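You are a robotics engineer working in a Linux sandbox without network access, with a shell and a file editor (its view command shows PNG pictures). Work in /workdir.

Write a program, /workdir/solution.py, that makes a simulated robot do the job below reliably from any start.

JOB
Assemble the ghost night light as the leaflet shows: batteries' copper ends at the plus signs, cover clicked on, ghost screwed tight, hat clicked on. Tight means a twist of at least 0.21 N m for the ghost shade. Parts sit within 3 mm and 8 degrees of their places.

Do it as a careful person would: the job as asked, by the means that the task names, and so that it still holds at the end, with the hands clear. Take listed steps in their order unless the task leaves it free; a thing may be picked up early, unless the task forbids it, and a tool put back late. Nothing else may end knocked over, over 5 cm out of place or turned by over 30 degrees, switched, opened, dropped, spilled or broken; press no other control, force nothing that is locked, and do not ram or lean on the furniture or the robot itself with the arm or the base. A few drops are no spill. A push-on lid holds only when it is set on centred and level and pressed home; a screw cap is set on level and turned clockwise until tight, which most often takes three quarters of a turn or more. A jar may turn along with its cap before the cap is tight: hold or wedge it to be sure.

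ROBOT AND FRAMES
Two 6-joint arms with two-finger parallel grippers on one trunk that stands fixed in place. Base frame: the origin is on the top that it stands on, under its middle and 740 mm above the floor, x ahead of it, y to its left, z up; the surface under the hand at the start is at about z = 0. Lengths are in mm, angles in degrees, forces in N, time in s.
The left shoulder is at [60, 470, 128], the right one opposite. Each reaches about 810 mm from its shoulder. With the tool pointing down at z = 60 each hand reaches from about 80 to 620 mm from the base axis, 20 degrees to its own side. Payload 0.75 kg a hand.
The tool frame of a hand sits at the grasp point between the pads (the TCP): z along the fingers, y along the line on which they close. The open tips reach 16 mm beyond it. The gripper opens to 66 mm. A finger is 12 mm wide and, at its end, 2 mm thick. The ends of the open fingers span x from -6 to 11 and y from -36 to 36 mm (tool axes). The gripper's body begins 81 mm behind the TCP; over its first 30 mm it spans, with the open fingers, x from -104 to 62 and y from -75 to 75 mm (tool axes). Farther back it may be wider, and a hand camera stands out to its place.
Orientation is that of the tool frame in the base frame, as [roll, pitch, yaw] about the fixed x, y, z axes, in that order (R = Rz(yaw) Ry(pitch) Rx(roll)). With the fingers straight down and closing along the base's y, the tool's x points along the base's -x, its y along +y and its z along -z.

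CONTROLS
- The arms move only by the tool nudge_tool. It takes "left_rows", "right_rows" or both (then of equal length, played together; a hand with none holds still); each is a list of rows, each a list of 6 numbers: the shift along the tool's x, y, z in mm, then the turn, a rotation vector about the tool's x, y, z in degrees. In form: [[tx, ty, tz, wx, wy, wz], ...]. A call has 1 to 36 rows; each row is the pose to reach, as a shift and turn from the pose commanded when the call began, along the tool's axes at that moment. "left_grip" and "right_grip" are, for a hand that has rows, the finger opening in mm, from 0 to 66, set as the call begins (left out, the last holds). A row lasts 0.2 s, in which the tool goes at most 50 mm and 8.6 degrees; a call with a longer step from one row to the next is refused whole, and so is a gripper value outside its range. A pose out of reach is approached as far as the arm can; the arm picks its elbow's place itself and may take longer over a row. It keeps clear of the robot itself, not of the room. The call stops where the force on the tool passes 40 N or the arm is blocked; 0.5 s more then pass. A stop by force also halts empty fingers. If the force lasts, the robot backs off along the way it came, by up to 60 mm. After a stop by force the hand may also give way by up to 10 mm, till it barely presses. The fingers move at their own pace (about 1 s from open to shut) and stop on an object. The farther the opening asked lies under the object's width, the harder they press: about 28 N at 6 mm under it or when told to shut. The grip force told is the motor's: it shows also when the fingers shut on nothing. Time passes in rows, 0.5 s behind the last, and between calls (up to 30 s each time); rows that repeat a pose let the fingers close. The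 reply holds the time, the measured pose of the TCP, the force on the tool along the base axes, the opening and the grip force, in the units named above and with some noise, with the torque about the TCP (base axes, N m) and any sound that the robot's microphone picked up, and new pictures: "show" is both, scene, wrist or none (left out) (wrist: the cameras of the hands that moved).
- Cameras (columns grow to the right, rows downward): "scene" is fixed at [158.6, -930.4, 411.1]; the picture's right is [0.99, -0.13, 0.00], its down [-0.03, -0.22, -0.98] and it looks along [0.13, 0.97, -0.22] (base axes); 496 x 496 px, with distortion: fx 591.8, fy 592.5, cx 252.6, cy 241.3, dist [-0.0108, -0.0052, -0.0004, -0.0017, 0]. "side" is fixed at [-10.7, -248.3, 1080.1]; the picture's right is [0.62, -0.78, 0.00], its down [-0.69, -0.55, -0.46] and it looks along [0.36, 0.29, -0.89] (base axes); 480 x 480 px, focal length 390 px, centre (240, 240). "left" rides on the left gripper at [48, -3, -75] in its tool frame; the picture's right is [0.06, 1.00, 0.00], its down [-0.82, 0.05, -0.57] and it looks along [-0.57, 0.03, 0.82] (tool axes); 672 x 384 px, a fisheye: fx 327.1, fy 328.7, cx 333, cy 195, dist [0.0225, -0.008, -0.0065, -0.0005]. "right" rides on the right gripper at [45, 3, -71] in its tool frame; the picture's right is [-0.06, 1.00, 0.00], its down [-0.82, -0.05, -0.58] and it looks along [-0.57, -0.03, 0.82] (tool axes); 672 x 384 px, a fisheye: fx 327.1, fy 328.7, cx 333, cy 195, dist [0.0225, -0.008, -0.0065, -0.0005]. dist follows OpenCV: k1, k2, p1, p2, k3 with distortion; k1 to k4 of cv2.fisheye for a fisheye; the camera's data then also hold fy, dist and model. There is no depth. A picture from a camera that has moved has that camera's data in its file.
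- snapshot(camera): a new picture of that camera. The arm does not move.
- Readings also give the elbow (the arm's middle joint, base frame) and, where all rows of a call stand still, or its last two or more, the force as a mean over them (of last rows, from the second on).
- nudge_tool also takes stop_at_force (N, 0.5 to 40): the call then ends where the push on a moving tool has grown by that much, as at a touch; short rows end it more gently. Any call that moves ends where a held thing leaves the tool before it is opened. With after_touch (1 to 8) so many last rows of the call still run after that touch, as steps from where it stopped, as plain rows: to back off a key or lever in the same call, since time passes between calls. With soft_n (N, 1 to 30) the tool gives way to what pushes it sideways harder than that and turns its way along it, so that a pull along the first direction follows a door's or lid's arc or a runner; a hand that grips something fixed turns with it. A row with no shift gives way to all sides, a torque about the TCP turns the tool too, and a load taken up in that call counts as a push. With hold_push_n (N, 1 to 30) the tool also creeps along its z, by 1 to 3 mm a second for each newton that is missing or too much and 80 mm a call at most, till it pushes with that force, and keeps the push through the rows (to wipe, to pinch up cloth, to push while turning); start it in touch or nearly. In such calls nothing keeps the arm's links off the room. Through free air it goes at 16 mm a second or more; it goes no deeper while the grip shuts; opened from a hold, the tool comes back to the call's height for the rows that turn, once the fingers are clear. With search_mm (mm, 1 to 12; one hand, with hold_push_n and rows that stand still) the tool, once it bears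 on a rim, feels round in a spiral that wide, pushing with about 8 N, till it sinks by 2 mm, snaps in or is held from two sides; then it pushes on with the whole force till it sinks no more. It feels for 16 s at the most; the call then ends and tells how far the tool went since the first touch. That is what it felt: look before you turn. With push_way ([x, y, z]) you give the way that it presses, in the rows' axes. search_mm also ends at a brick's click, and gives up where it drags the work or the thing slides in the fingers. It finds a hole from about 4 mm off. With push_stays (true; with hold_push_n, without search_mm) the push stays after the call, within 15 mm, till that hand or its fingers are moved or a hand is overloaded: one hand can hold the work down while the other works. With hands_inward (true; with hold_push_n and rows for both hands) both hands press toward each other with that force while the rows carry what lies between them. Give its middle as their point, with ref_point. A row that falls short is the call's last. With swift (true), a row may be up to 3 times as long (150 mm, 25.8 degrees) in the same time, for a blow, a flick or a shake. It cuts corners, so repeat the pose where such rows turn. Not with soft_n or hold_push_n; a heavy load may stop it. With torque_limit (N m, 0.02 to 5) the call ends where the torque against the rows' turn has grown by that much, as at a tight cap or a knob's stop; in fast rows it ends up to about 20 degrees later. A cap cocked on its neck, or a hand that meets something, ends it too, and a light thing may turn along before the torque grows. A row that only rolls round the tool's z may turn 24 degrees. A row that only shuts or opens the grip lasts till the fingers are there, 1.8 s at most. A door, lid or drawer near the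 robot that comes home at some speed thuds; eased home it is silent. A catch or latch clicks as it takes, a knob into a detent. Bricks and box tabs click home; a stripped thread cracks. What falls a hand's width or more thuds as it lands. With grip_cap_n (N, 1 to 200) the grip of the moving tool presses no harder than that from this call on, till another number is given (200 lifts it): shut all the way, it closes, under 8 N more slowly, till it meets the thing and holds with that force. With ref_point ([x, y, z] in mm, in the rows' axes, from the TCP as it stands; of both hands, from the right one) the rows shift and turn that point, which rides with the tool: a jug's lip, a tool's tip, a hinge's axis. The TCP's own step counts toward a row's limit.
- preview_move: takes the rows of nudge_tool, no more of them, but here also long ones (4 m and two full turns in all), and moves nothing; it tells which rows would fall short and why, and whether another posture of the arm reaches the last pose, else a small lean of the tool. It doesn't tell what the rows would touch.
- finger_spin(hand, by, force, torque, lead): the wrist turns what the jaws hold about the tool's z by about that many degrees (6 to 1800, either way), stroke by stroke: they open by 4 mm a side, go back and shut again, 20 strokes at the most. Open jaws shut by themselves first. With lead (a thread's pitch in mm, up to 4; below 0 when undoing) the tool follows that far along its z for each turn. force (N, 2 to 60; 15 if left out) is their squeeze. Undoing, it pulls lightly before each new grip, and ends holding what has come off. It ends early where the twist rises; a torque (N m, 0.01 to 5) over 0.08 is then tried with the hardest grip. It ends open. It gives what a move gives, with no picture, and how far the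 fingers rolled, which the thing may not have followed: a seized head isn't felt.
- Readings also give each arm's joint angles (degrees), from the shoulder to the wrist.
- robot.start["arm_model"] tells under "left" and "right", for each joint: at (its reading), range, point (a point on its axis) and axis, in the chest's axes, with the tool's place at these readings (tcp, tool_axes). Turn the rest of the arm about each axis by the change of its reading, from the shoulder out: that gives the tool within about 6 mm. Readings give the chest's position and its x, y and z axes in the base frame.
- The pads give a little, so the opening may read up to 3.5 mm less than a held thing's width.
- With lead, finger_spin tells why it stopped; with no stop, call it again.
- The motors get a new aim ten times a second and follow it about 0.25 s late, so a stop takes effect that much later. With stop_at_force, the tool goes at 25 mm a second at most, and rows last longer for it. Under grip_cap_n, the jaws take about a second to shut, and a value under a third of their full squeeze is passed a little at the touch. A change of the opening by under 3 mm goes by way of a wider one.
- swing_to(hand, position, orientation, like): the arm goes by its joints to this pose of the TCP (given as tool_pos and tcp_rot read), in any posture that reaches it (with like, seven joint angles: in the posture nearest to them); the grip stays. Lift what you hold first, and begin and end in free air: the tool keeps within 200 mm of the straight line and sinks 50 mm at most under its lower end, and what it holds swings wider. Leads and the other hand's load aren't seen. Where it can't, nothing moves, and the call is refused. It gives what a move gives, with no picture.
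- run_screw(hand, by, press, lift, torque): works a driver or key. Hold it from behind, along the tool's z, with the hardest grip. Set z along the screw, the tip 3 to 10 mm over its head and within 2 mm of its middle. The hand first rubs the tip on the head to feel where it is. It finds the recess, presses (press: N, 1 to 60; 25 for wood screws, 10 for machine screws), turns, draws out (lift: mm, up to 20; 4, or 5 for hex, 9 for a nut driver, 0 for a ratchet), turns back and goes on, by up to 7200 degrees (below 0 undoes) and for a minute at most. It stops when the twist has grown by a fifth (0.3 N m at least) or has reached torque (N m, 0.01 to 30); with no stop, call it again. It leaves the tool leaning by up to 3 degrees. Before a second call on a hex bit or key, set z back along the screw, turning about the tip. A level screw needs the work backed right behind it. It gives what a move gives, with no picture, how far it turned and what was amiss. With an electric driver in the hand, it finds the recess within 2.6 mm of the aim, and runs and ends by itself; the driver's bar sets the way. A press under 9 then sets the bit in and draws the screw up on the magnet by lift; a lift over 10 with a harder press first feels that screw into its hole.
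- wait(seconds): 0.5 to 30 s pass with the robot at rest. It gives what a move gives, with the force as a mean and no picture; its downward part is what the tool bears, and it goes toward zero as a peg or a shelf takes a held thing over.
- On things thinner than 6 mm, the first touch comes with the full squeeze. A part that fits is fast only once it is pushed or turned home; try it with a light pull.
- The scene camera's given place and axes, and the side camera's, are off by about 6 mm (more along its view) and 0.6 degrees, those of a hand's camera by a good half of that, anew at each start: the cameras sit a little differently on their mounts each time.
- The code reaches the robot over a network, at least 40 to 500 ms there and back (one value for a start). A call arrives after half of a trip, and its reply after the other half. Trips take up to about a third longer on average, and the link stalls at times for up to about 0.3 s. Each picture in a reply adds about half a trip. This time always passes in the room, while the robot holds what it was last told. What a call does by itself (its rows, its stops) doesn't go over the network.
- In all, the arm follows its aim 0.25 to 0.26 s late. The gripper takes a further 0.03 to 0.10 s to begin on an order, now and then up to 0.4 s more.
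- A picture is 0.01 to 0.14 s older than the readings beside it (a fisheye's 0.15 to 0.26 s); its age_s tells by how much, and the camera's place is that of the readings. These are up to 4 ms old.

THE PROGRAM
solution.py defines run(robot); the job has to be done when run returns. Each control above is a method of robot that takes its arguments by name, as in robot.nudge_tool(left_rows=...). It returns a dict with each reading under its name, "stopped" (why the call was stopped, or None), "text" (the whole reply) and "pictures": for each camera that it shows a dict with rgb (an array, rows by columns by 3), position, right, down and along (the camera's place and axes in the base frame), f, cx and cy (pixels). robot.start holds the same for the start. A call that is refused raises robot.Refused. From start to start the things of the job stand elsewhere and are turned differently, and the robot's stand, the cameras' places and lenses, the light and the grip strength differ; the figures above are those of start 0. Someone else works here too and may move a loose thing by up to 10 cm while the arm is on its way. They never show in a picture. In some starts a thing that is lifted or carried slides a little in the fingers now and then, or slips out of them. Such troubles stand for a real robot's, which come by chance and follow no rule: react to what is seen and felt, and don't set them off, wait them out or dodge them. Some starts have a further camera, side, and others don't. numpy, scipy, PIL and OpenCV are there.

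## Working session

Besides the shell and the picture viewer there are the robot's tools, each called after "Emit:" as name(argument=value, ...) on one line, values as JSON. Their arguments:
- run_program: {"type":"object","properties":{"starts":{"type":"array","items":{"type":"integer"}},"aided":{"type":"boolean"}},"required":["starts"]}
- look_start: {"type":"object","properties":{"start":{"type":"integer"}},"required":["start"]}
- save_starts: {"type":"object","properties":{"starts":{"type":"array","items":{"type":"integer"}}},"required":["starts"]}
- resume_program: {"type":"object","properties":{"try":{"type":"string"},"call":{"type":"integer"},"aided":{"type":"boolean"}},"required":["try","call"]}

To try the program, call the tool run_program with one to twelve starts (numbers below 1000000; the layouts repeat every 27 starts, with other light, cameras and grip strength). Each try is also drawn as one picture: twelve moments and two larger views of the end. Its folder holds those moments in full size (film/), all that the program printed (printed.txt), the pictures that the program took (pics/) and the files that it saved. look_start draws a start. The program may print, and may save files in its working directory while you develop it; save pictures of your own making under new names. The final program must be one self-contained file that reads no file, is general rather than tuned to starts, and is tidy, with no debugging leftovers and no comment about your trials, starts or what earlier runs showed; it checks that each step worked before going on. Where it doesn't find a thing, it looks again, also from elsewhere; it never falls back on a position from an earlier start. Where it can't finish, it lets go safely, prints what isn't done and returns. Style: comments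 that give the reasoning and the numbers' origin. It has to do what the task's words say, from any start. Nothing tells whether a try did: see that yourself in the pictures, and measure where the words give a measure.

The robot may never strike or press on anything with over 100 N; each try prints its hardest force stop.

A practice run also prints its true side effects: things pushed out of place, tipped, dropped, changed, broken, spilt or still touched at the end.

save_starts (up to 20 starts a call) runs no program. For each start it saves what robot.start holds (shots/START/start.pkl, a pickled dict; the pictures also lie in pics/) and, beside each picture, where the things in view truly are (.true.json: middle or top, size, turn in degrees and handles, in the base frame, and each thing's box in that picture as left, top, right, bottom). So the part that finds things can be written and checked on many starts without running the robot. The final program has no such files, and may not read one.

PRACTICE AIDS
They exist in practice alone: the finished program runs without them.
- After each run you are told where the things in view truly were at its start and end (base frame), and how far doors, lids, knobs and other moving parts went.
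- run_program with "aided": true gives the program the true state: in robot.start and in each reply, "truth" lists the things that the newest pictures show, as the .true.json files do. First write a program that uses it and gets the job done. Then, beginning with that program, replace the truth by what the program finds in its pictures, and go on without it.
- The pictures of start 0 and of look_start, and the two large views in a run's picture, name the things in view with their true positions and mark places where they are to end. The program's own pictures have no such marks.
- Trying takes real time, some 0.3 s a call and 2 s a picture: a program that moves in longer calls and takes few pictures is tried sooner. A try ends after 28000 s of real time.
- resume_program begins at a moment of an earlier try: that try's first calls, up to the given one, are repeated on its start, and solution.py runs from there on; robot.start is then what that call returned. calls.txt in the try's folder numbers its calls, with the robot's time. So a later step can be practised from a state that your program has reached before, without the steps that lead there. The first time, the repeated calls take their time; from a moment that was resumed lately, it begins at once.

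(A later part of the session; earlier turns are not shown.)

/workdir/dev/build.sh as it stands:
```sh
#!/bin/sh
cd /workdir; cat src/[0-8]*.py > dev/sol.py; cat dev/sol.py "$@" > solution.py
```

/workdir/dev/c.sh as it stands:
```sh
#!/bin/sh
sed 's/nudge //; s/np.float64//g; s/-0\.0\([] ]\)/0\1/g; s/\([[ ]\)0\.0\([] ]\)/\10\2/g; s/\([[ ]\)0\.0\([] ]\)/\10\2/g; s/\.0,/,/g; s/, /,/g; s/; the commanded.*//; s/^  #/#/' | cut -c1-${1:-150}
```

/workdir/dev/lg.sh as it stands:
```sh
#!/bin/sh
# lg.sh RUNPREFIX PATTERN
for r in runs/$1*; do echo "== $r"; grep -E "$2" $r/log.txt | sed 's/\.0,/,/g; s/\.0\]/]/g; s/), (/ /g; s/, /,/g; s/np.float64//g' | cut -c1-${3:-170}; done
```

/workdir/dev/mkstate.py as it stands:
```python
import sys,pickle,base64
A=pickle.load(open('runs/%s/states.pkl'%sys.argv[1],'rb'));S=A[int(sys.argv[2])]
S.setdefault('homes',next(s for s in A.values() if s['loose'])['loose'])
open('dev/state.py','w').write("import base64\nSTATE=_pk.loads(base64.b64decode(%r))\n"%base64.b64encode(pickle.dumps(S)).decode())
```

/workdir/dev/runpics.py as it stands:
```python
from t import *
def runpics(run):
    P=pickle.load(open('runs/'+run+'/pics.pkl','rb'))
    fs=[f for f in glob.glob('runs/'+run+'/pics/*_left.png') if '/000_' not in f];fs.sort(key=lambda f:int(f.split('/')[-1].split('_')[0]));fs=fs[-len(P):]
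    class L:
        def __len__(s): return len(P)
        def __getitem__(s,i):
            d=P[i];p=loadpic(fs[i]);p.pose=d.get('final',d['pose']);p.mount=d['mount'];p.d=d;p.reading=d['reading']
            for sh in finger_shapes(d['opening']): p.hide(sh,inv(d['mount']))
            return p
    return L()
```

Emit:
run_program(starts=[76,58,59,60,61,62,63,64,65,66])

```text
start 76: the program ran to its end; ended at 507 s after 340 calls; force stops 0; side effects: none; picture: runs/051_start76/film.png
truly, at the start (base frame, mm): green battery middle [191.0, 127.0, 7.0], turned -110.0 degrees; green battery middle [434.0, 47.0, 7.0], turned 175.0 degrees; bulb cover middle [434.0, 353.0, 11.0], turned -129.0 degrees; ghost shade middle [170.0, 240.0, 48.0], turned 18.0 degrees; witch hat middle [261.0, 193.0, 23.0], turned -55.0 degrees; eyeball stopper middle [261.0, -359.0, 25.0], turned -90.0 degrees; potion stand middle [366.0, -297.0, 10.0], turned -90.0 degrees; pumpkin stopper middle [261.0, -315.0, 26.0], turned -90.0 degrees; night light base middle [361.0, 183.0, 15.0], turned -90.0 degrees; leaflet middle [645.0, -297.0, 133.0], turned -90.0 degrees; oval potion bottle middle [261.0, -212.0, 35.0], turned -110.0 degrees; leaflet middle [629.0, 309.0, 133.0], turned -96.0 degrees; round potion bottle middle [416.0, -132.0, 35.0], turned -70.0 degrees; six-sided potion bottle middle [261.0, -137.0, 35.0], turned -75.0 degrees; square potion bottle middle [341.0, -92.0, 35.0], turned -115.0 degrees
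truly, at the end (base frame, mm): green battery middle [376.0, 184.0, 17.0], turned -91.0 degrees; green battery middle [345.0, 184.0, 16.0], turned -89.0 degrees; bulb cover middle [360.0, 184.0, 36.0], turned 90.0 degrees; ghost shade middle [360.0, 184.0, 82.0], turned 39.0 degrees; witch hat middle [360.0, 184.0, 146.0], turned 94.0 degrees; eyeball stopper middle [261.0, -359.0, 25.0], turned -90.0 degrees; potion stand middle [366.0, -297.0, 10.0], turned -90.0 degrees; pumpkin stopper middle [261.0, -315.0, 26.0], turned -90.0 degrees; leaflet middle [629.0, 309.0, 133.0], turned -96.0 degrees; night light base middle [360.0, 184.0, 15.0], turned -90.0 degrees; leaflet middle [645.0, -297.0, 133.0], turned -90.0 degrees; oval potion bottle middle [261.0, -212.0, 35.0], turned -110.0 degrees; round potion bottle middle [416.0, -132.0, 35.0], turned -70.0 degrees; six-sided potion bottle middle [261.0, -137.0, 35.0], turned -75.0 degrees; square potion bottle middle [341.0, -92.0, 35.0], turned -115.0 degrees

start 58: the program ran to its end; ended at 405 s after 279 calls; force stops 0; side effects: none; picture: runs/051_start58/film.png
truly, at the start (base frame, mm): green battery middle [170.0, 170.0, 7.0], turned 1.0 degrees; green battery middle [270.0, 265.0, 7.0], turned -121.0 degrees; bulb cover middle [341.0, 335.0, 11.0], turned -11.0 degrees; ghost shade middle [417.0, 6.0, 48.0], turned -117.0 degrees; witch hat middle [198.0, 44.0, 23.0], turned 160.0 degrees; potion stand middle [316.0, -297.0, 10.0], turned -90.0 degrees; eyeball stopper middle [211.0, -359.0, 25.0], turned -90.0 degrees; leaflet middle [595.0, -297.0, 133.0], turned -90.0 degrees; pumpkin stopper middle [211.0, -315.0, 26.0], turned -90.0 degrees; oval potion bottle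 middle [211.0, -212.0, 35.0], turned -110.0 degrees; leaflet middle [610.0, 275.0, 133.0], turned -88.0 degrees; round potion bottle middle [366.0, -132.0, 35.0], turned -70.0 degrees; night light base middle [311.0, 183.0, 15.0], turned -90.0 degrees; six-sided potion bottle middle [211.0, -137.0, 35.0], turned -75.0 degrees; square potion bottle middle [291.0, -92.0, 35.0], turned -115.0 degrees
truly, at the end (base frame, mm): green battery middle [296.0, 184.0, 17.0], turned -90.0 degrees; green battery middle [326.0, 183.0, 17.0], turned -91.0 degrees; bulb cover middle [311.0, 183.0, 36.0], turned -90.0 degrees; ghost shade middle [311.0, 183.0, 82.0], turned -118.0 degrees; witch hat middle [311.0, 183.0, 146.0], turned -170.0 degrees; potion stand middle [316.0, -297.0, 10.0], turned -90.0 degrees; leaflet middle [610.0, 275.0, 133.0], turned -88.0 degrees; eyeball stopper middle [211.0, -359.0, 25.0], turned -90.0 degrees; leaflet middle [595.0, -297.0, 133.0], turned -90.0 degrees; pumpkin stopper middle [211.0, -315.0, 26.0], turned -90.0 degrees; night light base middle [311.0, 183.0, 15.0], turned -90.0 degrees; oval potion bottle middle [211.0, -212.0, 35.0], turned -110.0 degrees; round potion bottle middle [366.0, -132.0, 35.0], turned -70.0 degrees; six-sided potion bottle middle [211.0, -137.0, 35.0], turned -75.0 degrees; square potion bottle middle [291.0, -92.0, 35.0], turned -115.0 degrees

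start 59: the program ran to its end; ended at 403 s after 281 calls; force stops 0; side effects: none; picture: runs/051_start59/film.png
truly, at the start (base frame, mm): green battery middle [372.0, 79.0, 7.0], turned -57.0 degrees; green battery middle [174.0, 99.0, 7.0], turned 167.0 degrees; bulb cover middle [337.0, 384.0, 11.0], turned -67.0 degrees; ghost shade middle [145.0, 193.0, 48.0], turned -21.0 degrees; witch hat middle [260.0, 66.0, 23.0], turned 100.0 degrees; potion stand middle [316.0, -297.0, 10.0], turned -90.0 degrees; eyeball stopper middle [211.0, -359.0, 25.0], turned -90.0 degrees; leaflet middle [595.0, -297.0, 133.0], turned -90.0 degrees; pumpkin stopper middle [211.0, -315.0, 26.0], turned -90.0 degrees; leaflet middle [576.0, 276.0, 133.0], turned -86.0 degrees; oval potion bottle middle [211.0, -212.0, 35.0], turned -110.0 degrees; night light base middle [311.0, 183.0, 15.0], turned -90.0 degrees; round potion bottle middle [366.0, -132.0, 35.0], turned -70.0 degrees; six-sided potion bottle middle [211.0, -137.0, 35.0], turned -75.0 degrees; square potion bottle middle [291.0, -92.0, 35.0], turned -115.0 degrees
truly, at the end (base frame, mm): green battery middle [296.0, 183.0, 18.0], turned -90.0 degrees; green battery middle [326.0, 183.0, 16.0], turned -90.0 degrees; bulb cover middle [311.0, 183.0, 36.0], turned -90.0 degrees; ghost shade middle [311.0, 183.0, 82.0], turned 15.0 degrees; witch hat middle [311.0, 183.0, 146.0], turned 118.0 degrees; leaflet middle [576.0, 276.0, 133.0], turned -86.0 degrees; potion stand middle [316.0, -297.0, 10.0], turned -90.0 degrees; eyeball stopper middle [211.0, -359.0, 25.0], turned -90.0 degrees; leaflet middle [595.0, -297.0, 133.0], turned -90.0 degrees; pumpkin stopper middle [211.0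, -315.0, 26.0], turned -90.0 degrees; night light base middle [311.0, 183.0, 15.0], turned -90.0 degrees; oval potion bottle middle [211.0, -212.0, 35.0], turned -110.0 degrees; round potion bottle middle [366.0, -132.0, 35.0], turned -70.0 degrees; six-sided potion bottle middle [211.0, -137.0, 35.0], turned -75.0 degrees; square potion bottle middle [291.0, -92.0, 35.0], turned -115.0 degrees

start 60: the program ran to its end; ended at 496 s after 325 calls; force stops 0; side effects: none; picture: runs/051_start60/film.png
truly, at the start (base frame, mm): green battery middle [299.0, 289.0, 14.0], turned 78.0 degrees; green battery middle [242.0, 203.0, 7.0], turned -1.0 degrees; bulb cover middle [389.0, 319.0, 11.0], turned -109.0 degrees; ghost shade middle [245.0, 16.0, 48.0], turned 85.0 degrees; witch hat middle [147.0, 92.0, 23.0], turned -157.0 degrees; eyeball stopper middle [261.0, -359.0, 25.0], turned -90.0 degrees; potion stand middle [366.0, -297.0, 10.0], turned -90.0 degrees; pumpkin stopper middle [261.0, -315.0, 26.0], turned -90.0 degrees; leaflet middle [645.0, -297.0, 133.0], turned -90.0 degrees; oval potion bottle middle [261.0, -212.0, 35.0], turned -110.0 degrees; round potion bottle middle [416.0, -132.0, 35.0], turned -70.0 degrees; six-sided potion bottle middle [261.0, -137.0, 35.0], turned -75.0 degrees; square potion bottle middle [341.0, -92.0, 35.0], turned -115.0 degrees; night light base middle [361.0, 183.0, 15.0], turned -90.0 degrees; leaflet middle [616.0, 286.0, 133.0], turned -97.0 degrees
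truly, at the end (base frame, mm): green battery middle [377.0, 183.0, 17.0], turned -91.0 degrees; green battery middle [347.0, 184.0, 17.0], turned -90.0 degrees; bulb cover middle [361.0, 183.0, 36.0], turned 90.0 degrees; ghost shade middle [361.0, 183.0, 82.0], turned 116.0 degrees; witch hat middle [361.0, 183.0, 146.0], turned -126.0 degrees; eyeball stopper middle [261.0, -359.0, 25.0], turned -90.0 degrees; potion stand middle [366.0, -297.0, 10.0], turned -90.0 degrees; pumpkin stopper middle [261.0, -315.0, 26.0], turned -90.0 degrees; leaflet middle [616.0, 286.0, 133.0], turned -97.0 degrees; night light base middle [361.0, 183.0, 15.0], turned -90.0 degrees; leaflet middle [645.0, -297.0, 133.0], turned -90.0 degrees; oval potion bottle middle [261.0, -212.0, 35.0], turned -110.0 degrees; round potion bottle middle [416.0, -132.0, 35.0], turned -70.0 degrees; six-sided potion bottle middle [261.0, -137.0, 35.0], turned -75.0 degrees; square potion bottle middle [341.0, -92.0, 35.0], turned -115.0 degrees

start 61: the program ran to its end; ended at 490 s after 299 calls; force stops 0; side effects: none; picture: runs/051_start61/film.png
truly, at the start (base frame, mm): green battery middle [504.0, 324.0, 7.0], turned 85.0 degrees; green battery middle [275.0, 258.0, 7.0], turned 135.0 degrees; bulb cover middle [416.0, 368.0, 11.0], turned 159.0 degrees; ghost shade middle [471.0, 114.0, 48.0], turned -157.0 degrees; witch hat middle [183.0, 69.0, 23.0], turned -67.0 degrees; eyeball stopper middle [261.0, -309.0, 25.0], turned -90.0 degrees; potion stand middle [366.0, -247.0, 10.0], turned -90.0 degrees; pumpkin stopper middle [261.0, -265.0, 26.0], turned -90.0 degrees; leaflet middle [645.0, -247.0, 133.0], turned -90.0 degrees; night light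 base middle [361.0, 233.0, 15.0], turned -90.0 degrees; oval potion bottle middle [261.0, -162.0, 35.0], turned -110.0 degrees; round potion bottle middle [416.0, -82.0, 35.0], turned -70.0 degrees; six-sided potion bottle middle [261.0, -87.0, 35.0], turned -75.0 degrees; leaflet middle [650.0, 308.0, 133.0], turned -85.0 degrees
truly, at the end (base frame, mm): green battery middle [375.0, 232.0, 16.0], turned -91.0 degrees; green battery middle [345.0, 232.0, 16.0], turned -91.0 degrees; bulb cover middle [360.0, 232.0, 36.0], turned -90.0 degrees; ghost shade middle [360.0, 232.0, 82.0], turned 1.0 degrees; witch hat middle [360.0, 232.0, 146.0], turned -38.0 degrees; night light base middle [360.0, 232.0, 15.0], turned -90.0 degrees; eyeball stopper middle [261.0, -309.0, 25.0], turned -90.0 degrees; potion stand middle [366.0, -247.0, 10.0], turned -90.0 degrees; pumpkin stopper middle [261.0, -265.0, 26.0], turned -90.0 degrees; leaflet middle [664.0, 308.0, 133.0], turned -85.0 degrees; leaflet middle [645.0, -247.0, 133.0], turned -90.0 degrees; oval potion bottle middle [261.0, -162.0, 35.0], turned -110.0 degrees; round potion bottle middle [416.0, -82.0, 35.0], turned -70.0 degrees; six-sided potion bottle middle [261.0, -87.0, 35.0], turned -75.0 degrees

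start 62: the program ran to its end; ended at 440 s after 273 calls; force stops 0; side effects: none; picture: runs/051_start62/film.png
truly, at the start (base frame, mm): green battery middle [370.0, 92.0, 7.0], turned 158.0 degrees; green battery middle [391.0, -13.0, 7.0], turned 31.0 degrees; bulb cover middle [435.0, 325.0, 11.0], turned 146.0 degrees; ghost shade middle [124.0, 161.0, 48.0], turned 78.0 degrees; witch hat middle [259.0, 107.0, 23.0], turned 133.0 degrees; square potion bottle middle [341.0, -92.0, 35.0], turned -115.0 degrees; six-sided potion bottle middle [261.0, -137.0, 35.0], turned -75.0 degrees; round potion bottle middle [416.0, -132.0, 35.0], turned -70.0 degrees; oval potion bottle middle [261.0, -212.0, 35.0], turned -110.0 degrees; night light base middle [361.0, 183.0, 15.0], turned -90.0 degrees; potion stand middle [366.0, -297.0, 10.0], turned -90.0 degrees; pumpkin stopper middle [261.0, -315.0, 26.0], turned -90.0 degrees; eyeball stopper middle [261.0, -359.0, 25.0], turned -90.0 degrees; leaflet middle [659.0, 144.0, 133.0], turned -93.0 degrees
truly, at the end (base frame, mm): green battery middle [346.0, 184.0, 17.0], turned -91.0 degrees; green battery middle [376.0, 184.0, 17.0], turned -90.0 degrees; bulb cover middle [361.0, 184.0, 36.0], turned -90.0 degrees; ghost shade middle [361.0, 184.0, 82.0], turned 119.0 degrees; witch hat middle [361.0, 184.0, 146.0], turned 149.0 degrees; eyeball stopper middle [261.0, -359.0, 25.0], turned -90.0 degrees; pumpkin stopper middle [261.0, -315.0, 26.0], turned -90.0 degrees; potion stand middle [366.0, -297.0, 10.0], turned -90.0 degrees; night light base middle [361.0, 184.0, 15.0], turned -90.0 degrees; oval potion bottle middle [261.0, -212.0, 35.0], turned -110.0 degrees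; six-sided potion bottle middle [261.0, -137.0, 35.0], turned -75.0 degrees; leaflet middle [659.0, 144.0, 133.0], turned -93.0 degrees; round potion bottle middle [416.0, -132.0, 35.0], turned -70.0 degrees; leaflet middle [645.0, -297.0, 133.0], turned -90.0 degrees; square potion bottle middle [341.0, -92.0, 35.0], turned -115.0 degrees

start 63: the program ran to its end; ended at 414 s after 269 calls; force stops 0; side effects: none; picture: runs/051_start63/film.png
truly, at the start (base frame, mm): green battery middle [149.0, 31.0, 7.0], turned -82.0 degrees; green battery middle [413.0, 51.0, 7.0], turned 72.0 degrees; bulb cover middle [380.0, 339.0, 11.0], turned -84.0 degrees; ghost shade middle [187.0, 293.0, 48.0], turned -2.0 degrees; witch hat middle [260.0, 25.0, 23.0], turned -132.0 degrees; eyeball stopper middle [261.0, -359.0, 25.0], turned -90.0 degrees; potion stand middle [366.0, -297.0, 10.0], turned -90.0 degrees; pumpkin stopper middle [261.0, -315.0, 26.0], turned -90.0 degrees; leaflet middle [645.0, -297.0, 133.0], turned -90.0 degrees; oval potion bottle middle [261.0, -212.0, 35.0], turned -110.0 degrees; night light base middle [361.0, 183.0, 15.0], turned -90.0 degrees; round potion bottle middle [416.0, -132.0, 35.0], turned -70.0 degrees; six-sided potion bottle middle [261.0, -137.0, 35.0], turned -75.0 degrees; square potion bottle middle [341.0, -92.0, 35.0], turned -115.0 degrees
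truly, at the end (base frame, mm): green battery middle [376.0, 183.0, 17.0], turned -90.0 degrees; green battery middle [345.0, 183.0, 17.0], turned -90.0 degrees; bulb cover middle [361.0, 183.0, 36.0], turned -90.0 degrees; ghost shade middle [361.0, 183.0, 82.0], turned 18.0 degrees; witch hat middle [361.0, 183.0, 146.0], turned -114.0 degrees; eyeball stopper middle [261.0, -359.0, 25.0], turned -90.0 degrees; potion stand middle [366.0, -297.0, 10.0], turned -90.0 degrees; pumpkin stopper middle [261.0, -315.0, 26.0], turned -90.0 degrees; night light base middle [361.0, 183.0, 15.0], turned -90.0 degrees; leaflet middle [645.0, -297.0, 133.0], turned -90.0 degrees; oval potion bottle middle [261.0, -212.0, 35.0], turned -110.0 degrees; leaflet middle [670.0, 147.0, 133.0], turned -86.0 degrees; round potion bottle middle [416.0, -132.0, 35.0], turned -70.0 degrees; six-sided potion bottle middle [261.0, -137.0, 35.0], turned -75.0 degrees; square potion bottle middle [341.0, -92.0, 35.0], turned -115.0 degrees

start 64: the program ran to its end; ended at 532 s after 317 calls; force stops 0; side effects: none; picture: runs/051_start64/film.png
truly, at the start (base frame, mm): green battery middle [187.0, 131.0, 7.0], turned 36.0 degrees; green battery middle [264.0, 7.0, 7.0], turned 119.0 degrees; bulb cover middle [326.0, 381.0, 11.0], turned 29.0 degrees; ghost shade middle [372.0, 30.0, 48.0], turned 146.0 degrees; witch hat middle [189.0, 9.0, 23.0], turned -74.0 degrees; potion stand middle [316.0, -297.0, 10.0], turned -90.0 degrees; eyeball stopper middle [211.0, -359.0, 25.0], turned -90.0 degrees; leaflet middle [595.0, -297.0, 133.0], turned -90.0 degrees; pumpkin stopper middle [211.0, -315.0, 26.0], turned -90.0 degrees; night light base middle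 [311.0, 183.0, 15.0], turned -90.0 degrees; oval potion bottle middle [211.0, -212.0, 35.0], turned -110.0 degrees; round potion bottle middle [366.0, -132.0, 35.0], turned -70.0 degrees; leaflet middle [604.0, 286.0, 133.0], turned -84.0 degrees; six-sided potion bottle middle [211.0, -137.0, 35.0], turned -75.0 degrees; square potion bottle middle [291.0, -92.0, 35.0], turned -115.0 degrees
truly, at the end (base frame, mm): green battery middle [296.0, 183.0, 17.0], turned -91.0 degrees; green battery middle [326.0, 183.0, 17.0], turned -91.0 degrees; bulb cover middle [311.0, 183.0, 36.0], turned 90.0 degrees; ghost shade middle [311.0, 183.0, 82.0], turned 163.0 degrees; witch hat middle [311.0, 183.0, 146.0], turned -44.0 degrees; potion stand middle [316.0, -297.0, 10.0], turned -90.0 degrees; eyeball stopper middle [211.0, -359.0, 25.0], turned -90.0 degrees; leaflet middle [604.0, 286.0, 133.0], turned -84.0 degrees; leaflet middle [595.0, -297.0, 133.0], turned -90.0 degrees; pumpkin stopper middle [211.0, -315.0, 26.0], turned -90.0 degrees; night light base middle [311.0, 183.0, 15.0], turned -90.0 degrees; oval potion bottle middle [211.0, -212.0, 35.0], turned -110.0 degrees; round potion bottle middle [366.0, -132.0, 35.0], turned -70.0 degrees; six-sided potion bottle middle [211.0, -137.0, 35.0], turned -75.0 degrees; square potion bottle middle [291.0, -92.0, 35.0], turned -115.0 degrees

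start 65: the program ran to its end; ended at 525 s after 304 calls; force stops 0; side effects: none; picture: runs/051_start65/film.png
truly, at the start (base frame, mm): green battery middle [183.0, 328.0, 7.0], turned 144.0 degrees; green battery middle [381.0, 294.0, 7.0], turned 39.0 degrees; bulb cover middle [470.0, 205.0, 11.0], turned -173.0 degrees; ghost shade middle [222.0, 187.0, 48.0], turned 55.0 degrees; witch hat middle [305.0, 52.0, 23.0], turned 9.0 degrees; eyeball stopper middle [261.0, -359.0, 25.0], turned -90.0 degrees; potion stand middle [366.0, -297.0, 10.0], turned -90.0 degrees; pumpkin stopper middle [261.0, -315.0, 26.0], turned -90.0 degrees; leaflet middle [645.0, -297.0, 133.0], turned -90.0 degrees; oval potion bottle middle [261.0, -212.0, 35.0], turned -110.0 degrees; night light base middle [361.0, 183.0, 15.0], turned -90.0 degrees; round potion bottle middle [416.0, -132.0, 35.0], turned -70.0 degrees; six-sided potion bottle middle [261.0, -137.0, 35.0], turned -75.0 degrees; square potion bottle middle [341.0, -92.0, 35.0], turned -115.0 degrees
truly, at the end (base frame, mm): green battery middle [375.0, 183.0, 17.0], turned -90.0 degrees; green battery middle [346.0, 183.0, 16.0], turned -91.0 degrees; bulb cover middle [360.0, 183.0, 36.0], turned -90.0 degrees; ghost shade middle [360.0, 183.0, 82.0], turned 78.0 degrees; witch hat middle [360.0, 183.0, 146.0], turned 25.0 degrees; eyeball stopper middle [261.0, -359.0, 25.0], turned -90.0 degrees; potion stand middle [366.0, -297.0, 10.0], turned -90.0 degrees; pumpkin stopper middle [261.0, -315.0, 26.0], turned -90.0 degrees; night light base middle [360.0, 183.0, 15.0], turned -90.0 degrees; leaflet middle [645.0, -297.0, 133.0], turned -90.0 degrees; oval potion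 bottle middle [261.0, -212.0, 35.0], turned -110.0 degrees; leaflet middle [636.0, 150.0, 133.0], turned -91.0 degrees; round potion bottle middle [416.0, -132.0, 35.0], turned -70.0 degrees; six-sided potion bottle middle [261.0, -137.0, 35.0], turned -75.0 degrees; square potion bottle middle [341.0, -92.0, 35.0], turned -115.0 degrees

start 66: the program ran to its end; ended at 544 s after 323 calls; force stops 0; side effects: none; picture: runs/051_start66/film.png
truly, at the start (base frame, mm): green battery middle [239.0, 31.0, 7.0], turned -166.0 degrees; green battery middle [246.0, 113.0, 7.0], turned -125.0 degrees; bulb cover middle [441.0, 382.0, 11.0], turned -129.0 degrees; ghost shade middle [512.0, 90.0, 48.0], turned 16.0 degrees; witch hat middle [410.0, 47.0, 23.0], turned 91.0 degrees; square potion bottle middle [341.0, -92.0, 35.0], turned -115.0 degrees; round potion bottle middle [416.0, -132.0, 35.0], turned -70.0 degrees; six-sided potion bottle middle [261.0, -137.0, 35.0], turned -75.0 degrees; oval potion bottle middle [261.0, -212.0, 35.0], turned -110.0 degrees; night light base middle [361.0, 183.0, 15.0], turned -90.0 degrees; potion stand middle [366.0, -297.0, 10.0], turned -90.0 degrees; pumpkin stopper middle [261.0, -315.0, 26.0], turned -90.0 degrees; eyeball stopper middle [261.0, -360.0, 25.0], turned -90.0 degrees; leaflet middle [670.0, 212.0, 133.0], turned -88.0 degrees; leaflet middle [645.0, -297.0, 133.0], turned -90.0 degrees
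truly, at the end (base frame, mm): green battery middle [346.0, 183.0, 17.0], turned -91.0 degrees; green battery middle [376.0, 183.0, 17.0], turned -90.0 degrees; bulb cover middle [361.0, 183.0, 36.0], turned 90.0 degrees; ghost shade middle [361.0, 183.0, 82.0], turned 22.0 degrees; witch hat middle [361.0, 183.0, 146.0], turned 135.0 degrees; eyeball stopper middle [261.0, -360.0, 25.0], turned -90.0 degrees; pumpkin stopper middle [261.0, -315.0, 26.0], turned -90.0 degrees; potion stand middle [366.0, -297.0, 10.0], turned -90.0 degrees; night light base middle [361.0, 183.0, 15.0], turned -90.0 degrees; oval potion bottle middle [261.0, -212.0, 35.0], turned -110.0 degrees; leaflet middle [670.0, 212.0, 133.0], turned -88.0 degrees; six-sided potion bottle middle [261.0, -137.0, 35.0], turned -75.0 degrees; round potion bottle middle [416.0, -132.0, 35.0], turned -70.0 degrees; leaflet middle [645.0, -297.0, 133.0], turned -90.0 degrees; square potion bottle middle [341.0, -92.0, 35.0], turned -115.0 degrees
```

```bash
cd /workdir && dev/lg.sh 051 'TROUBLE|LOCATE|UNSEEN|pop|REST|twist True' 200; cat runs/051*/printed.txt
```

```text
== runs/051_start58
TROUBLE in fetch the battery isn't where it was
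LOCATE #30 battery [149.5 92.7 6] t0 a78 []
twist True ((32.51602181225053),1.25,0.265) False 711.69 []
== runs/051_start59
TROUBLE in fetch the battery isn't where it was
LOCATE #32 battery [342.8 -19.1 5.8] t2 a-147 []
twist True ((32.786781726410254),1.25,0.265) False 713.53 []
== runs/051_start60
TROUBLE in fetch the cover isn't where it was
LOCATE #128 cover [452.6 314.1 13.5] t0 a128 []
TROUBLE in close_cover the cover didn't snap on
twist True ((32.2721557678999),1.25,0.265) False 712.07 []
== runs/051_start61
TROUBLE in fetch the battery isn't where it was
LOCATE #79 battery [548.9 275.4 7.3] t2 a-91 []
twist True ((32.911185257306215),1.25,0.265) False 708.15 []
== runs/051_start62
twist True ((32.36851241684076),1.25,0.265) False 709.35 []
== runs/051_start63
TROUBLE in fetch the battery isn't where it was
LOCATE #30 battery [326.5 97.2 5.3] t0 a152 []
twist True ((32.69120551465835),1.25,0.265) False 714.99 []
== runs/051_start64
TROUBLE in close_cover the cover didn't snap on
twist True ((32.64335099643813),1.25,0.265) False 710.47 []
== runs/051_start65
TROUBLE in close_cover the cover didn't snap on
twist True ((10.0),1.25,0.265) False 717.28 []
== runs/051_start66
TROUBLE in fetch the battery isn't where it was
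LOCATE #83 battery [161.5 70.4 4.4] t0 a-131 []
TROUBLE in close_cover the cover didn't snap on
twist True ((32.94846530146765),1.25,0.265) False 715.22 []
== runs/051_start76
TROUBLE in fetch the battery isn't where it was
LOCATE #33 battery [396.7 79.0 4.5] t1 a134 []
TROUBLE in close_cover stopped in row 12 (left hand): the held thing left the tool; the commanded pose is now the measured one
LOCATE #151 cover [425.9 323.0 12.3] t1 a52 []
TROUBLE in close_cover the cover didn't snap on
twist True ((32.7659500401262),1.25,0.265) False 715.14 []
```

```bash
cd /workdir && for r in runs/05[01]*; do echo -n "${r#runs/} "; grep -E "torque_limit': 0.265" $r/log.txt | sed -E 's/.*\} @ \[[^]]*\] F (\[[^]]*\]) M (\[[^]]*\]) g ([0-9.]*)(.*)/F\1 M\2 \4/' | cut -c1-130 | tr '\n' '|'; echo; done; for r in runs/05[01]*; do grep -E "torque_limit': 0.15" $r/log.txt | sed -E 's/.* M \[[^,]*,[^,]*,([^]]*)\].*/\1/' | tr '\n' ' '; echo -n '| '; done; echo; grep -nE 'GRASP|LOCATE|FETCHED' runs/051_start61/log.txt | head; 
```

```text
050_start48 F[-2, 2, 0] M[-42, -18, -1]  stopped in row 26 (left hand): the torque grew by the amount asked; the commanded pose is now the mea|
050_start49 F[-3, 3, 0] M[-39, -28, -3]  stopped in row 23 (left hand): the torque grew by the amount asked; the commanded pose is now the mea|
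050_start50 F[0, 2, -1] M[-16, -11, -2]  stopped in row 24 (left hand): the torque grew by the amount asked; the commanded pose is now the mea|
050_start51 F[-1, 1, 0] M[-29, 8, 1]  stopped in row 23 (left hand): the torque grew by the amount asked; the commanded pose is now the measur|
050_start52 F[0, 0, 1] M[-3, -5, -2]  stopped in row 26 (left hand): the torque grew by the amount asked; the commanded pose is now the measur|
050_start53 F[-1, 1, 0] M[-36, -41, 0]  stopped in row 24 (left hand): the torque grew by the amount asked; the commanded pose is now the meas|
050_start54 F[2, -1, 4] M[-8, 2, 1]  stopped in row 24 (left hand): the torque grew by the amount asked; the commanded pose is now the measure|
050_start55 F[-4, 4, 10] M[-10, 12, 40]   |
050_start56 F[-1, 0, 2] M[-10, -52, -4]  stopped in row 22 (left hand): the torque grew by the amount asked; the commanded pose is now the mea|
050_start57 F[0, -5, 12] M[42, 37, 40]   |
051_start58 F[0, 2, 0] M[-26, 0, -10]  stopped in row 26 (left hand): the torque grew by the amount asked; the commanded pose is now the measu|
051_start59 F[0, 0, 0] M[-15, 2, -9]  stopped in row 27 (left hand): the torque grew by the amount asked; the commanded pose is now the measur|
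051_start60 F[-2, 1, 0] M[-26, -29, -6]  stopped in row 25 (left hand): the torque grew by the amount asked; the commanded pose is now the mea|
051_start61 F[-1, 1, 2] M[-26, -18, -7]  stopped in row 22 (left hand): the torque grew by the amount asked; the commanded pose is now the mea|
051_start62 F[-3, 2, -2] M[-46, -17, 2]  stopped in row 23 (left hand): the torque grew by the amount asked; the commanded pose is now the mea|
051_start63 F[5, -4, 15] M[31, 109, 39]   |
051_start64 F[3, -2, 3] M[0, 41, -14]  stopped in row 24 (left hand): the torque grew by the amount asked; the commanded pose is now the measu|
051_start65 F[-5, 5, 3] M[-17, -4, 33]   |F[-2, 4, -1] M[-34, -9, -1]  stopped in row 4 (left hand): the torque grew by the amount asked; the commanded pose is now the meas|
051_start66 F[-2, 2, 8] M[19, 50, 35]   |
051_start76 F[-7, 2, 7] M[-9, 13, 35]   |
 3  5  8  8  16 |  6  4  14  13  5 |  3  9  7  9  12 |  5  14  10  8  9 |  4  8  10  11  2 |  5  3  6  6  9 |  11  3  2  5  12 |  7  13  8  12  5 |  6  7  4  11  3 |  7  5  4  7  10 |  8  8  7  4  9 |  12  10  7  14  11 |  8  6  5  2  10 |  7  14  15  11  7 |  10  4  2  5  5 |  10  10  10  3  14 |  7  2  8  4  6 |  12  12  3  10  12 |  10  7  4  5  10 |  7  11  6  15  9 | 
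22:GRASP battery 32 [315.4 0.0 0.0] cost -6.39
28:GRASP battery 32 [315.4 0.0 0.0] cost -6.38
41:FETCHED battery [-0.1 0.0 -12.5 0.1 -0.4 180.0] []
76:GRASP battery 19 [265.3 0.0 0.0] cost 98.30
82:GRASP battery 19 [265.3 0.0 0.0] cost 96.16
92:LOCATE #79 battery [548.9 275.4 7.3] t2 a-91 []
93:GRASP battery 19 [267.6 0.0 0.0] cost 135.82
99:GRASP battery 19 [267.6 0.0 0.0] cost 134.85
115:FETCHED battery [0.1 0.0 -10.9 0.5 1.1 -180.0] []
158:GRASP cover 58 [-176.1 0.0 0.0] cost 2.52
```

View /workdir/runs/051_start61/film.png

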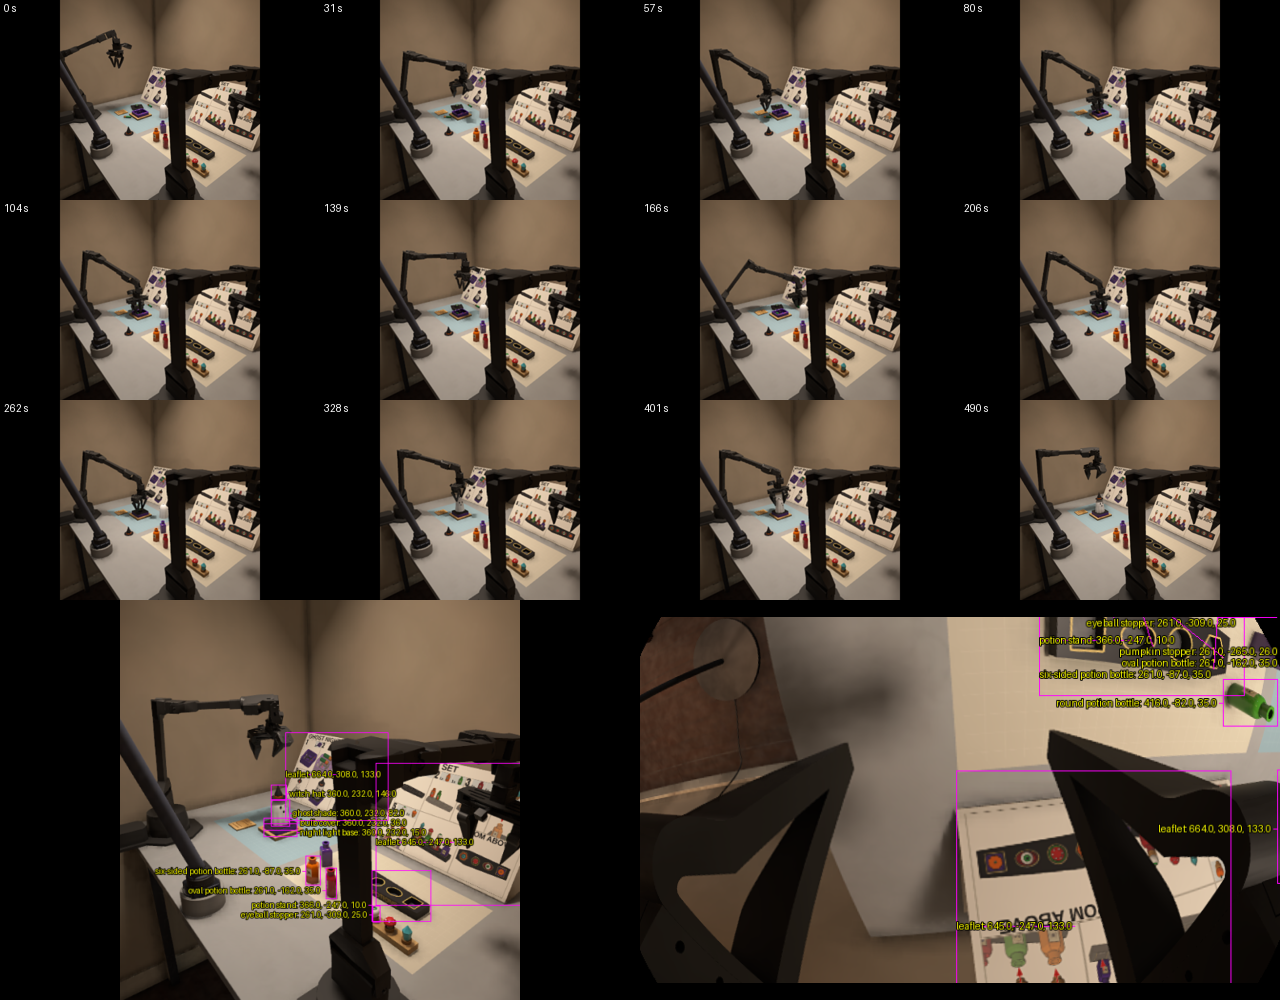

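```bash
cd /workdir && sed -n 76,120p runs/051_start61/log.txt | dev/c.sh 170; ls runs/051_start61/pics | sed -n 1,200p | grep png | sed -n 24,40p | tr '\n' ' '
```

```text
GRASP battery 19 [265.3 0 0] cost 98.30
#65 t115 [-75.4 -177.4 -17.5 13.8 -18.9 -176.8] {'left_grip': 66.0} @ [530.4 301.5 137.1] F [-25,10,-7] M [-8,-32,-1] g 65.80  
spot 19 BATTERY [-1.9 1.4 0.1 -0.9 0.1 -1.6] z 6.57 m 0.96 s 1.00 
#67 t117 [1.1 -54.1 13.8 -24.1 0 -0.1]  @ [476.1 308.2 122.6] F [18,-7,1] M [10,32,8] g 65.80  
spot 20 BATTERY [1.4 -0.1 -0.6 1.4 -0.1 0.7] z 5.95 m 0.96 s 1.00 
TRI 9.66 0.00
GRASP battery 19 [265.3 0 0] cost 96.16
#69 t120 [9.1 14.8 65.4 13.1 -8.1 1.0] {'left_grip': 19.0} @ [502.6 325.1 76.2] F [-17,6,-2] M [1,-31,2] g 19.60  
spot 21 BATTERY [-0.2 -1.4 -3.6 0 0 0.2] z 6.11 m 0.92 s 1.00 
#71 t122 [0.4 2.8 35.4 -0.2 0.2 0]  @ [508.4 324.2 45.3] F [2,1,6] M [-5,14,-1] g 19.60  
#72 t123 [0 -5.0 0.1 0.7 0 -0.1]  @ [503.2 324.9 41.0] F [5,-2,2] M [-16,-29,0] g 19.60  
spot 22 BATTERY [8.8 -0.9 0 0 0 6.0] z 9.68 m 0.13 s 0.77 FAIL
TROUBLE in fetch the battery isn't where it was
#74 t129 [-2.5 -140.1 -164.0 4.7 3.0 -110.9] {'left_grip': 66.0} @ [369.6 333.4 201.7] F [15,-6,4] M [4,-7,-3] g 65.80  
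#76 t135 [-32.0 20.7 -43.7 -24.8 11.5 101.8] {'left_grip': 66.0} @ [395.1 363.3 249.8] F [-12,9,-8] M [-24,-21,-6] g 65.80  
#78 t139 [-170.1 -30.4 -27.7 18.4 -13.8 -77.7] {'left_grip': 66.0} @ [367.0 197.4 209.4] F [-12,12,-6] M [21,9,-7] g 65.80  
LOCATE #79 battery [548.9 275.4 7.3] t2 a-91 []
GRASP battery 19 [267.6 0 0] cost 135.82
#80 t145 [-172.1 101.6 52.8 -4.6 0.2 80.9] {'left_grip': 66.0} @ [548.3 268.3 143.2] F [-2,0,5] M [15,10,6] g 65.80  
spot 26 BATTERY [-1.5 -0.8 -2.7 -0.3 0.1 -1.5] z 4.67 m 0.99 s 1.00 
#82 t147 [1.1 -53.9 13.4 -24.2 0 -0.1]  @ [494.1 272.1 115.7] F [17,-10,0] M [10,30,12] g 65.80  
spot 27 BATTERY [2.0 -0.4 -0.4 0.2 0 0.3] z 4.30 m 0.92 s 1.00 
TRI 8.87 0.00
GRASP battery 19 [267.6 0 0] cost 134.85
#84 t150 [2.3 24.6 70.5 22.5 -4.7 2.0] {'left_grip': 19.0} @ [541.0 276.7 72.4] F [-22,8,-2] M [0,-33,-1] g 19.10  
spot 28 BATTERY [0.1 -1.7 -3.2 0 0 -0.2] z 5.66 m 0.96 s 1.00 
#86 t152 [1.4 2.9 34.5 -0.3 0.2 0.2]  @ [546.2 278.2 42.9] F [8,-3,9] M [10,-49,8] g 19.10  
#87 t154 [-0.9 -4.0 0.1 0.8 0 0.1]  @ [543.4 278.6 41.6] F [3,-1,4] M [-5,-35,-2] g 19.10  
spot 29 BATTERY [-0.1 -0.2 -0.6 0 0 -0.1] z 6.59 m 0.90 s 1.00 
#89 t156 [-0.5 0.1 17.3 0 0.1 -0.2]  @ [542.9 276.9 32.4] F [-2,0,11] M [11,-56,5] g 19.10  
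spot 30 BATTERY [0.1 -0.5 -1.0 0 0 0] z 6.19 m 0.86 s 1.00 
#91 t157 [1.1 0.5 14.5 0.6 0.3 0.3]  @ [542.2 277.3 16.9] F [-3,0,11] M [26,-57,4] g 19.10  
#92 t158 [0.2 -0.3 -6.7 0 0 0]  @ [541.2 277.5 16.2] F [-9,2,2] M [-6,-40,-1] g 19.30  
#93 t160 [0.1 0.8 0 -0.2 0 -0.4]  @ [540.8 277.8 16.3] F [-15,5,3] M [-13,-50,-1] g 19.10  
#94 t161 [-0.2 1.2 0 -0.3 -0.1 -0.4]  @ [540.8 277.7 16.3] F [-9,4,5] M [-7,14,1] g 18.90  
#95 t162 [-0.1 1.2 0 -0.4 0 0.3]  @ [541.2 277.7 16.2] F [-8,1,7] M [8,6,5] g 17.90  
#96 t163 [-0.2 0.8 0 -0.2 0 0.3]  @ [541.3 277.7 16.2] F [-14,4,6] M [-8,7,10] g 17.90  
spot 31 BATTERY [-0.4 0.1 0 0 0 0] z 7.22 m 0.76 s 0.87 
#98 t166 [0 0 0 0 0 0] {'grip_cap_n': 200,'left_grip': 0.0} @ [542.3 277.7 16.4] F [-13,4,6] M [4,13,3] g 13.10  
FETCHED battery [0.1 0 -10.9 0.5 1.1 -180.0] []
#99 t173 [-52.2 -165.9 -58.5 -0.7 0.1 176.1]  @ [376.5 239.5 65.0] F [14,-10,-3] M [8,29,0] g 13.10  
spot 32 BATTERY [-0.1 -0.7 0.1 0 0 0.3] z 55.11 m 0.82 s 0.64 
base 32 True [-0.4 -0.2 0 0 0 0] 1.00 0.49
held [-0.5 0.1 -10.9 0.4 0 -179.7] [379.8 234.9 54.9] []
#101 t174 [2.1 -0.5 6.4 1.4 1.1 0.3]  @ [377.4 237.4 59.4] F [13,-9,-3] M [24,21,-5] g 13.10  
082_left.png 084_left.png 086_left.png 090_left.png 093_left.png 095_left.png 098_left.png 100_left.png 103_left.png 105_left.png 108_left.png 111_left.png 118_left.png 122_left.png 124_left.png 160_left.png 164_left.png 
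```

```bash
cd /workdir && cat dev/rest.py; grep -nE 'TROUBLE|LOCATE|FETCHED' runs/045_start45/log.txt | cut -c1-150 | head -20; grep -E '#26[4-8] ' runs/045_start45/log.txt | dev/c.sh 170; ./py dev/mkstate.py runs/045_start45 266 || ./py dev/mkstate.py 045_start45 266; dev/build.sh dev/trace.py dev/state.py dev/rest.py
```

```text
def run(robot):
    robot=Spy(robot);J=restore(robot,STATE)
    steps=[J.insert_battery]*2+[J.close_cover,J.set_ghost,J.screw_ghost,J.put_hat,J.latch_cover]
    n=len(J.bench.fitted)+(J.turned>700)
    try:
        for s in steps[n:n+globals().get('ONLY',9)]: J.persist(s)
    except Stuck as e: print('GAVE UP',e)
    finally: dump()
40:FETCHED battery [0.4 0.0 -10.8 -0.4 0.1 0.0] []
96:FETCHED battery [-0.2 0.0 -10.9 -0.2 0.3 180.0] []
152:TROUBLE in insert_battery the battery didn't snap in
155:LOCATE #136 battery [353.6 40.4 5.2] t2 a-61 []
175:FETCHED battery [-0.4 0.0 -12.5 -0.9 -0.0 -180.0] []
227:FETCHED cover [0.2 0.0 -26.8 -0.2 -0.2 106.4] []
256:TROUBLE in close_cover the cover didn't snap on
257:FETCHED cover [0.6 0.2 -29.2 0.2 0.5 -170.2] []
309:FETCHED ghost [0.6 0.0 -62.2 0.1 -0.0 -168.2] []
311:TROUBLE in set_ghost stopped in row 33 (left hand): the held thing left the tool; the commanded pose is now the measured one
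323:LOCATE #287 ghost [458.9 572.7 18.9] t100 a92 []
326:TROUBLE in fetch stopped in row 13 (left hand): the arm was blocked; the commanded pose is now the measured one
334:LOCATE #302 ghost [458.9 571.9 19.3] t100 a92 []
337:TROUBLE in fetch stopped in row 12 (left hand): the arm was blocked (hand on something outside); the commanded pose is now the measured one
345:LOCATE #317 ghost [458.9 572.3 19.2] t101 a92 []
348:TROUBLE in fetch stopped in row 12 (left hand): the force on the tool passed its limit at 40 N (the readings are from after the stop); the command
356:LOCATE #332 ghost [458.8 571.7 19.6] t100 a92 []
359:TROUBLE in fetch stopped in row 12 (left hand): the force on the tool passed its limit at 40 N (the readings are from after the stop); the command
367:LOCATE #347 ghost [459.0 572.4 19.0] t100 a92 []
370:TROUBLE in fetch stopped in row 12 (left hand): the arm was blocked (hand on something outside); the commanded pose is now the measured one
#264 t411 [0 0 0 0 0 0] {'grip_cap_n': 200,'left_grip': 0.0} @ [483.7 156.8 62.9] F [7,-4,7] M [26,25,-2] g 51.50  
#265 t419 [-121.9 -31.1 -86.6 1.3 1.3 -134.7]  @ [362.3 181.9 147.8] F [-2,2,-1] M [-20,-22,1] g 0.00 stopped in row 33 (left hand): the held thing left the tool
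#266 t422 [81.9 -14.0 -103.2 7.9 19.1 -40.1] {'left_grip': 66.0} @ [297.0 226.9 245.3] F [5,-4,-2] M [5,-8,-3] g 65.60  
#268 t433 [-80.8 -37.7 13.7 -2.5 -14.8 9.6] {'left_grip': 66.0} @ [363.0 190.0 213.2] F [-4,4,0] M [31,24,0] g 65.60  Traceback (most recent call last):
  File "/workdir/dev/mkstate.py", line 2, in <module>
    A=pickle.load(open('runs/%s/states.pkl'%sys.argv[1],'rb'));S=A[int(sys.argv[2])]
                  ~~~~^^^^^^^^^^^^^^^^^^^^^^^^^^^^^^^^^^^^^^^
FileNotFoundError: [Errno 2] No such file or directory: 'runs/runs/045_start45/states.pkl'
```

Emit:
resume_program(try="045_start45", call=266, aided=true)

```text
start 45: the program ran to its end; ended at 1312 s after 172 calls; force stops 0; side effects: none; picture: runs/052_start45/film.png
truly, at the start (base frame, mm): green battery middle [488.0, 315.0, 7.0], turned -58.0 degrees; green battery middle [344.0, 42.0, 7.0], turned -150.0 degrees; bulb cover middle [374.0, 355.0, 11.0], turned -104.0 degrees; ghost shade middle [483.0, 157.0, 48.0], turned 56.0 degrees; witch hat middle [265.0, -41.0, 23.0], turned 128.0 degrees; square potion bottle middle [341.0, -92.0, 35.0], turned -115.0 degrees; six-sided potion bottle middle [261.0, -137.0, 35.0], turned -75.0 degrees; round potion bottle middle [416.0, -132.0, 35.0], turned -70.0 degrees; oval potion bottle middle [261.0, -212.0, 35.0], turned -110.0 degrees; night light base middle [361.0, 183.0, 15.0], turned -90.0 degrees; potion stand middle [366.0, -297.0, 10.0], turned -90.0 degrees; pumpkin stopper middle [261.0, -315.0, 26.0], turned -90.0 degrees; leaflet middle [668.0, 221.0, 133.0], turned -89.0 degrees; eyeball stopper middle [261.0, -360.0, 25.0], turned -90.0 degrees
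truly, at the end (base frame, mm): bulb cover middle [360.0, 184.0, 36.0], turned -90.0 degrees; ghost shade middle [453.0, 550.0, 27.0], turned -4.0 degrees; witch hat middle [265.0, -41.0, 23.0], turned 128.0 degrees; eyeball stopper middle [261.0, -360.0, 25.0], turned -90.0 degrees; pumpkin stopper middle [261.0, -315.0, 26.0], turned -90.0 degrees; potion stand middle [366.0, -297.0, 10.0], turned -90.0 degrees; oval potion bottle middle [261.0, -212.0, 35.0], turned -110.0 degrees; night light base middle [360.0, 184.0, 15.0], turned -90.0 degrees; leaflet middle [668.0, 221.0, 133.0], turned -89.0 degrees; six-sided potion bottle middle [261.0, -137.0, 35.0], turned -75.0 degrees; round potion bottle middle [416.0, -132.0, 35.0], turned -70.0 degrees; leaflet middle [645.0, -297.0, 133.0], turned -90.0 degrees; square potion bottle middle [341.0, -92.0, 35.0], turned -115.0 degrees
GAVE UP the ghost isn't where it was
```

```bash
cd /workdir && dev/lg.sh 052 'TROUBLE|LOCATE|UNSEEN|pop|REST|twist True|GRASP|FETCHED|stopped|FAIL' 200; cat runs/052*/printed.txt
```

```text
== runs/052_start45
LOCATE #24 ghost [459.0 573.2 18.5] t100 a92 [([453,550,27],-4,95)]
GRASP ghost 66 [92.3 45.0 0] cost 166.08
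spot 11 GHOST_SIDE [-9.2 -0.0 0.7 -0.3 0.0 0.2] z 28.51 m 0.38 s 0.76 FAIL
TROUBLE in fetch the ghost isn't where it was
LOCATE #40 ghost [459.1 573.5 18.2] t100 a92 [([453,550,27],-4,95)]
GRASP ghost 66 [92.2 45.0 0] cost 171.91
spot 19 GHOST_SIDE [-9.5 -2.5 3.1 0.4 -0.0 -0.3] z 30.84 m 0.31 s 0.77 FAIL
TROUBLE in fetch the ghost isn't where it was
LOCATE #56 ghost [460.2 566.8 20.6] t101 a91 [([453,550,27],-4,95)]
GRASP ghost 66 [90.9 45.0 0] cost 124.16
spot 27 GHOST_SIDE [-4.8 7.2 1.2 3.1 0.3 1.4] z 31.72 m 0.50 s 0.80 FAIL
TROUBLE in fetch the ghost isn't where it was
LOCATE #72 ghost [459.2 573.1 18.6] t100 a92 [([453,550,27],-4,95)]
GRASP ghost 66 [92.2 45.0 0] cost 165.59
spot 35 GHOST_SIDE [-10.0 -3.4 2.3 -0.1 -0.0 -0] z 30.19 m 0.32 s 0.75 FAIL
TROUBLE in fetch the ghost isn't where it was
LOCATE #88 ghost [459.1 572.5 18.8] t100 a92 [([453,550,27],-4,95)]
GRASP ghost 66 [92.2 45.0 0] cost 160.26
spot 43 GHOST_SIDE [-9.7 0.7 -0.8 -0.4 0.1 0.9] z 27.38 m 0.38 s 0.74 FAIL
TROUBLE in fetch the ghost isn't where it was
LOCATE #104 ghost [459.4 572.9 18.6] t100 a92 [([453,550,27],-4,95)]
GRASP ghost 66 [92.2 45.0 0] cost 166.19
spot 51 GHOST_SIDE [-10.1 -3.0 2.4 0.3 -0.1 -0.5] z 30.46 m 0.29 s 0.77 FAIL
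TROUBLE in fetch the ghost isn't where it was
LOCATE #120 ghost [459.0 572.6 18.6] t100 a92 [([453,550,27],-4,95)]
GRASP ghost 66 [92.2 45.0 0] cost 165.78
spot 59 GHOST_SIDE [-9.3 -1.2 1.6 0.0 -0.1 -0.3] z 29.71 m 0.34 s 0.76 FAIL
TROUBLE in fetch the ghost isn't where it was
LOCATE #136 ghost [455.5 556.3 27.7] t96 a95 [([453,550,27],-4,95)]
GRASP ghost 66 [94.9 45.0 0] cost 66.37
spot 68 GHOST_SIDE [-0.9 -1.7 0.2 1.4 0.0 -0.7] z 32.79 m 0.48 s 0.65 FAIL
TROUBLE in fetch the ghost isn't where it was
LOCATE #154 ghost [459.2 572.6 18.8] t100 a92 [([453,550,27],-4,95)]
GRASP ghost 66 [92.2 45.0 0] cost 165.24
spot 76 GHOST_SIDE [-0.9 -9.9 -9.8 -0.3 0.3 1.7] z 18.43 m 0.47 s 0.59 FAIL
TROUBLE in fetch the ghost isn't where it was
LOCATE #170 ghost [458.9 572.4 18.8] t100 a92 [([453,550,27],-4,95)]
GRASP ghost 66 [92.4 45.0 0] cost 160.12
spot 84 GHOST_SIDE [-9.4 -0.0 0.6 -0.1 0.1 0.4] z 28.65 m 0.35 s 0.74 FAIL
TROUBLE in fetch the ghost isn't where it was
GAVE UP the ghost isn't where it was
```

```bash
cd /workdir && cat dev/ov.py | head -40; ./py dev/ov.py 052_start45:10 052_start45:11 052_start45:68 052_start45:67 2 1
```

```text
from runpics import *
# ov.py run:idx[:shapeprefix] ... cols scale
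ims=[]
for a in sys.argv[1:-2]:
    run,i,*n=a.split(':');p=runpics(run)[int(i)];F=[f for f in p.d['fits'] if n and f[0].startswith(n[0])][-1:]
    ims.append(overlay(p,[(getattr(sol,f[0],BASE.shape),f[2]) for f in F],k=2))
mont(ims,'pics/m.png',int(sys.argv[-2]),float(sys.argv[-1])/2)
```

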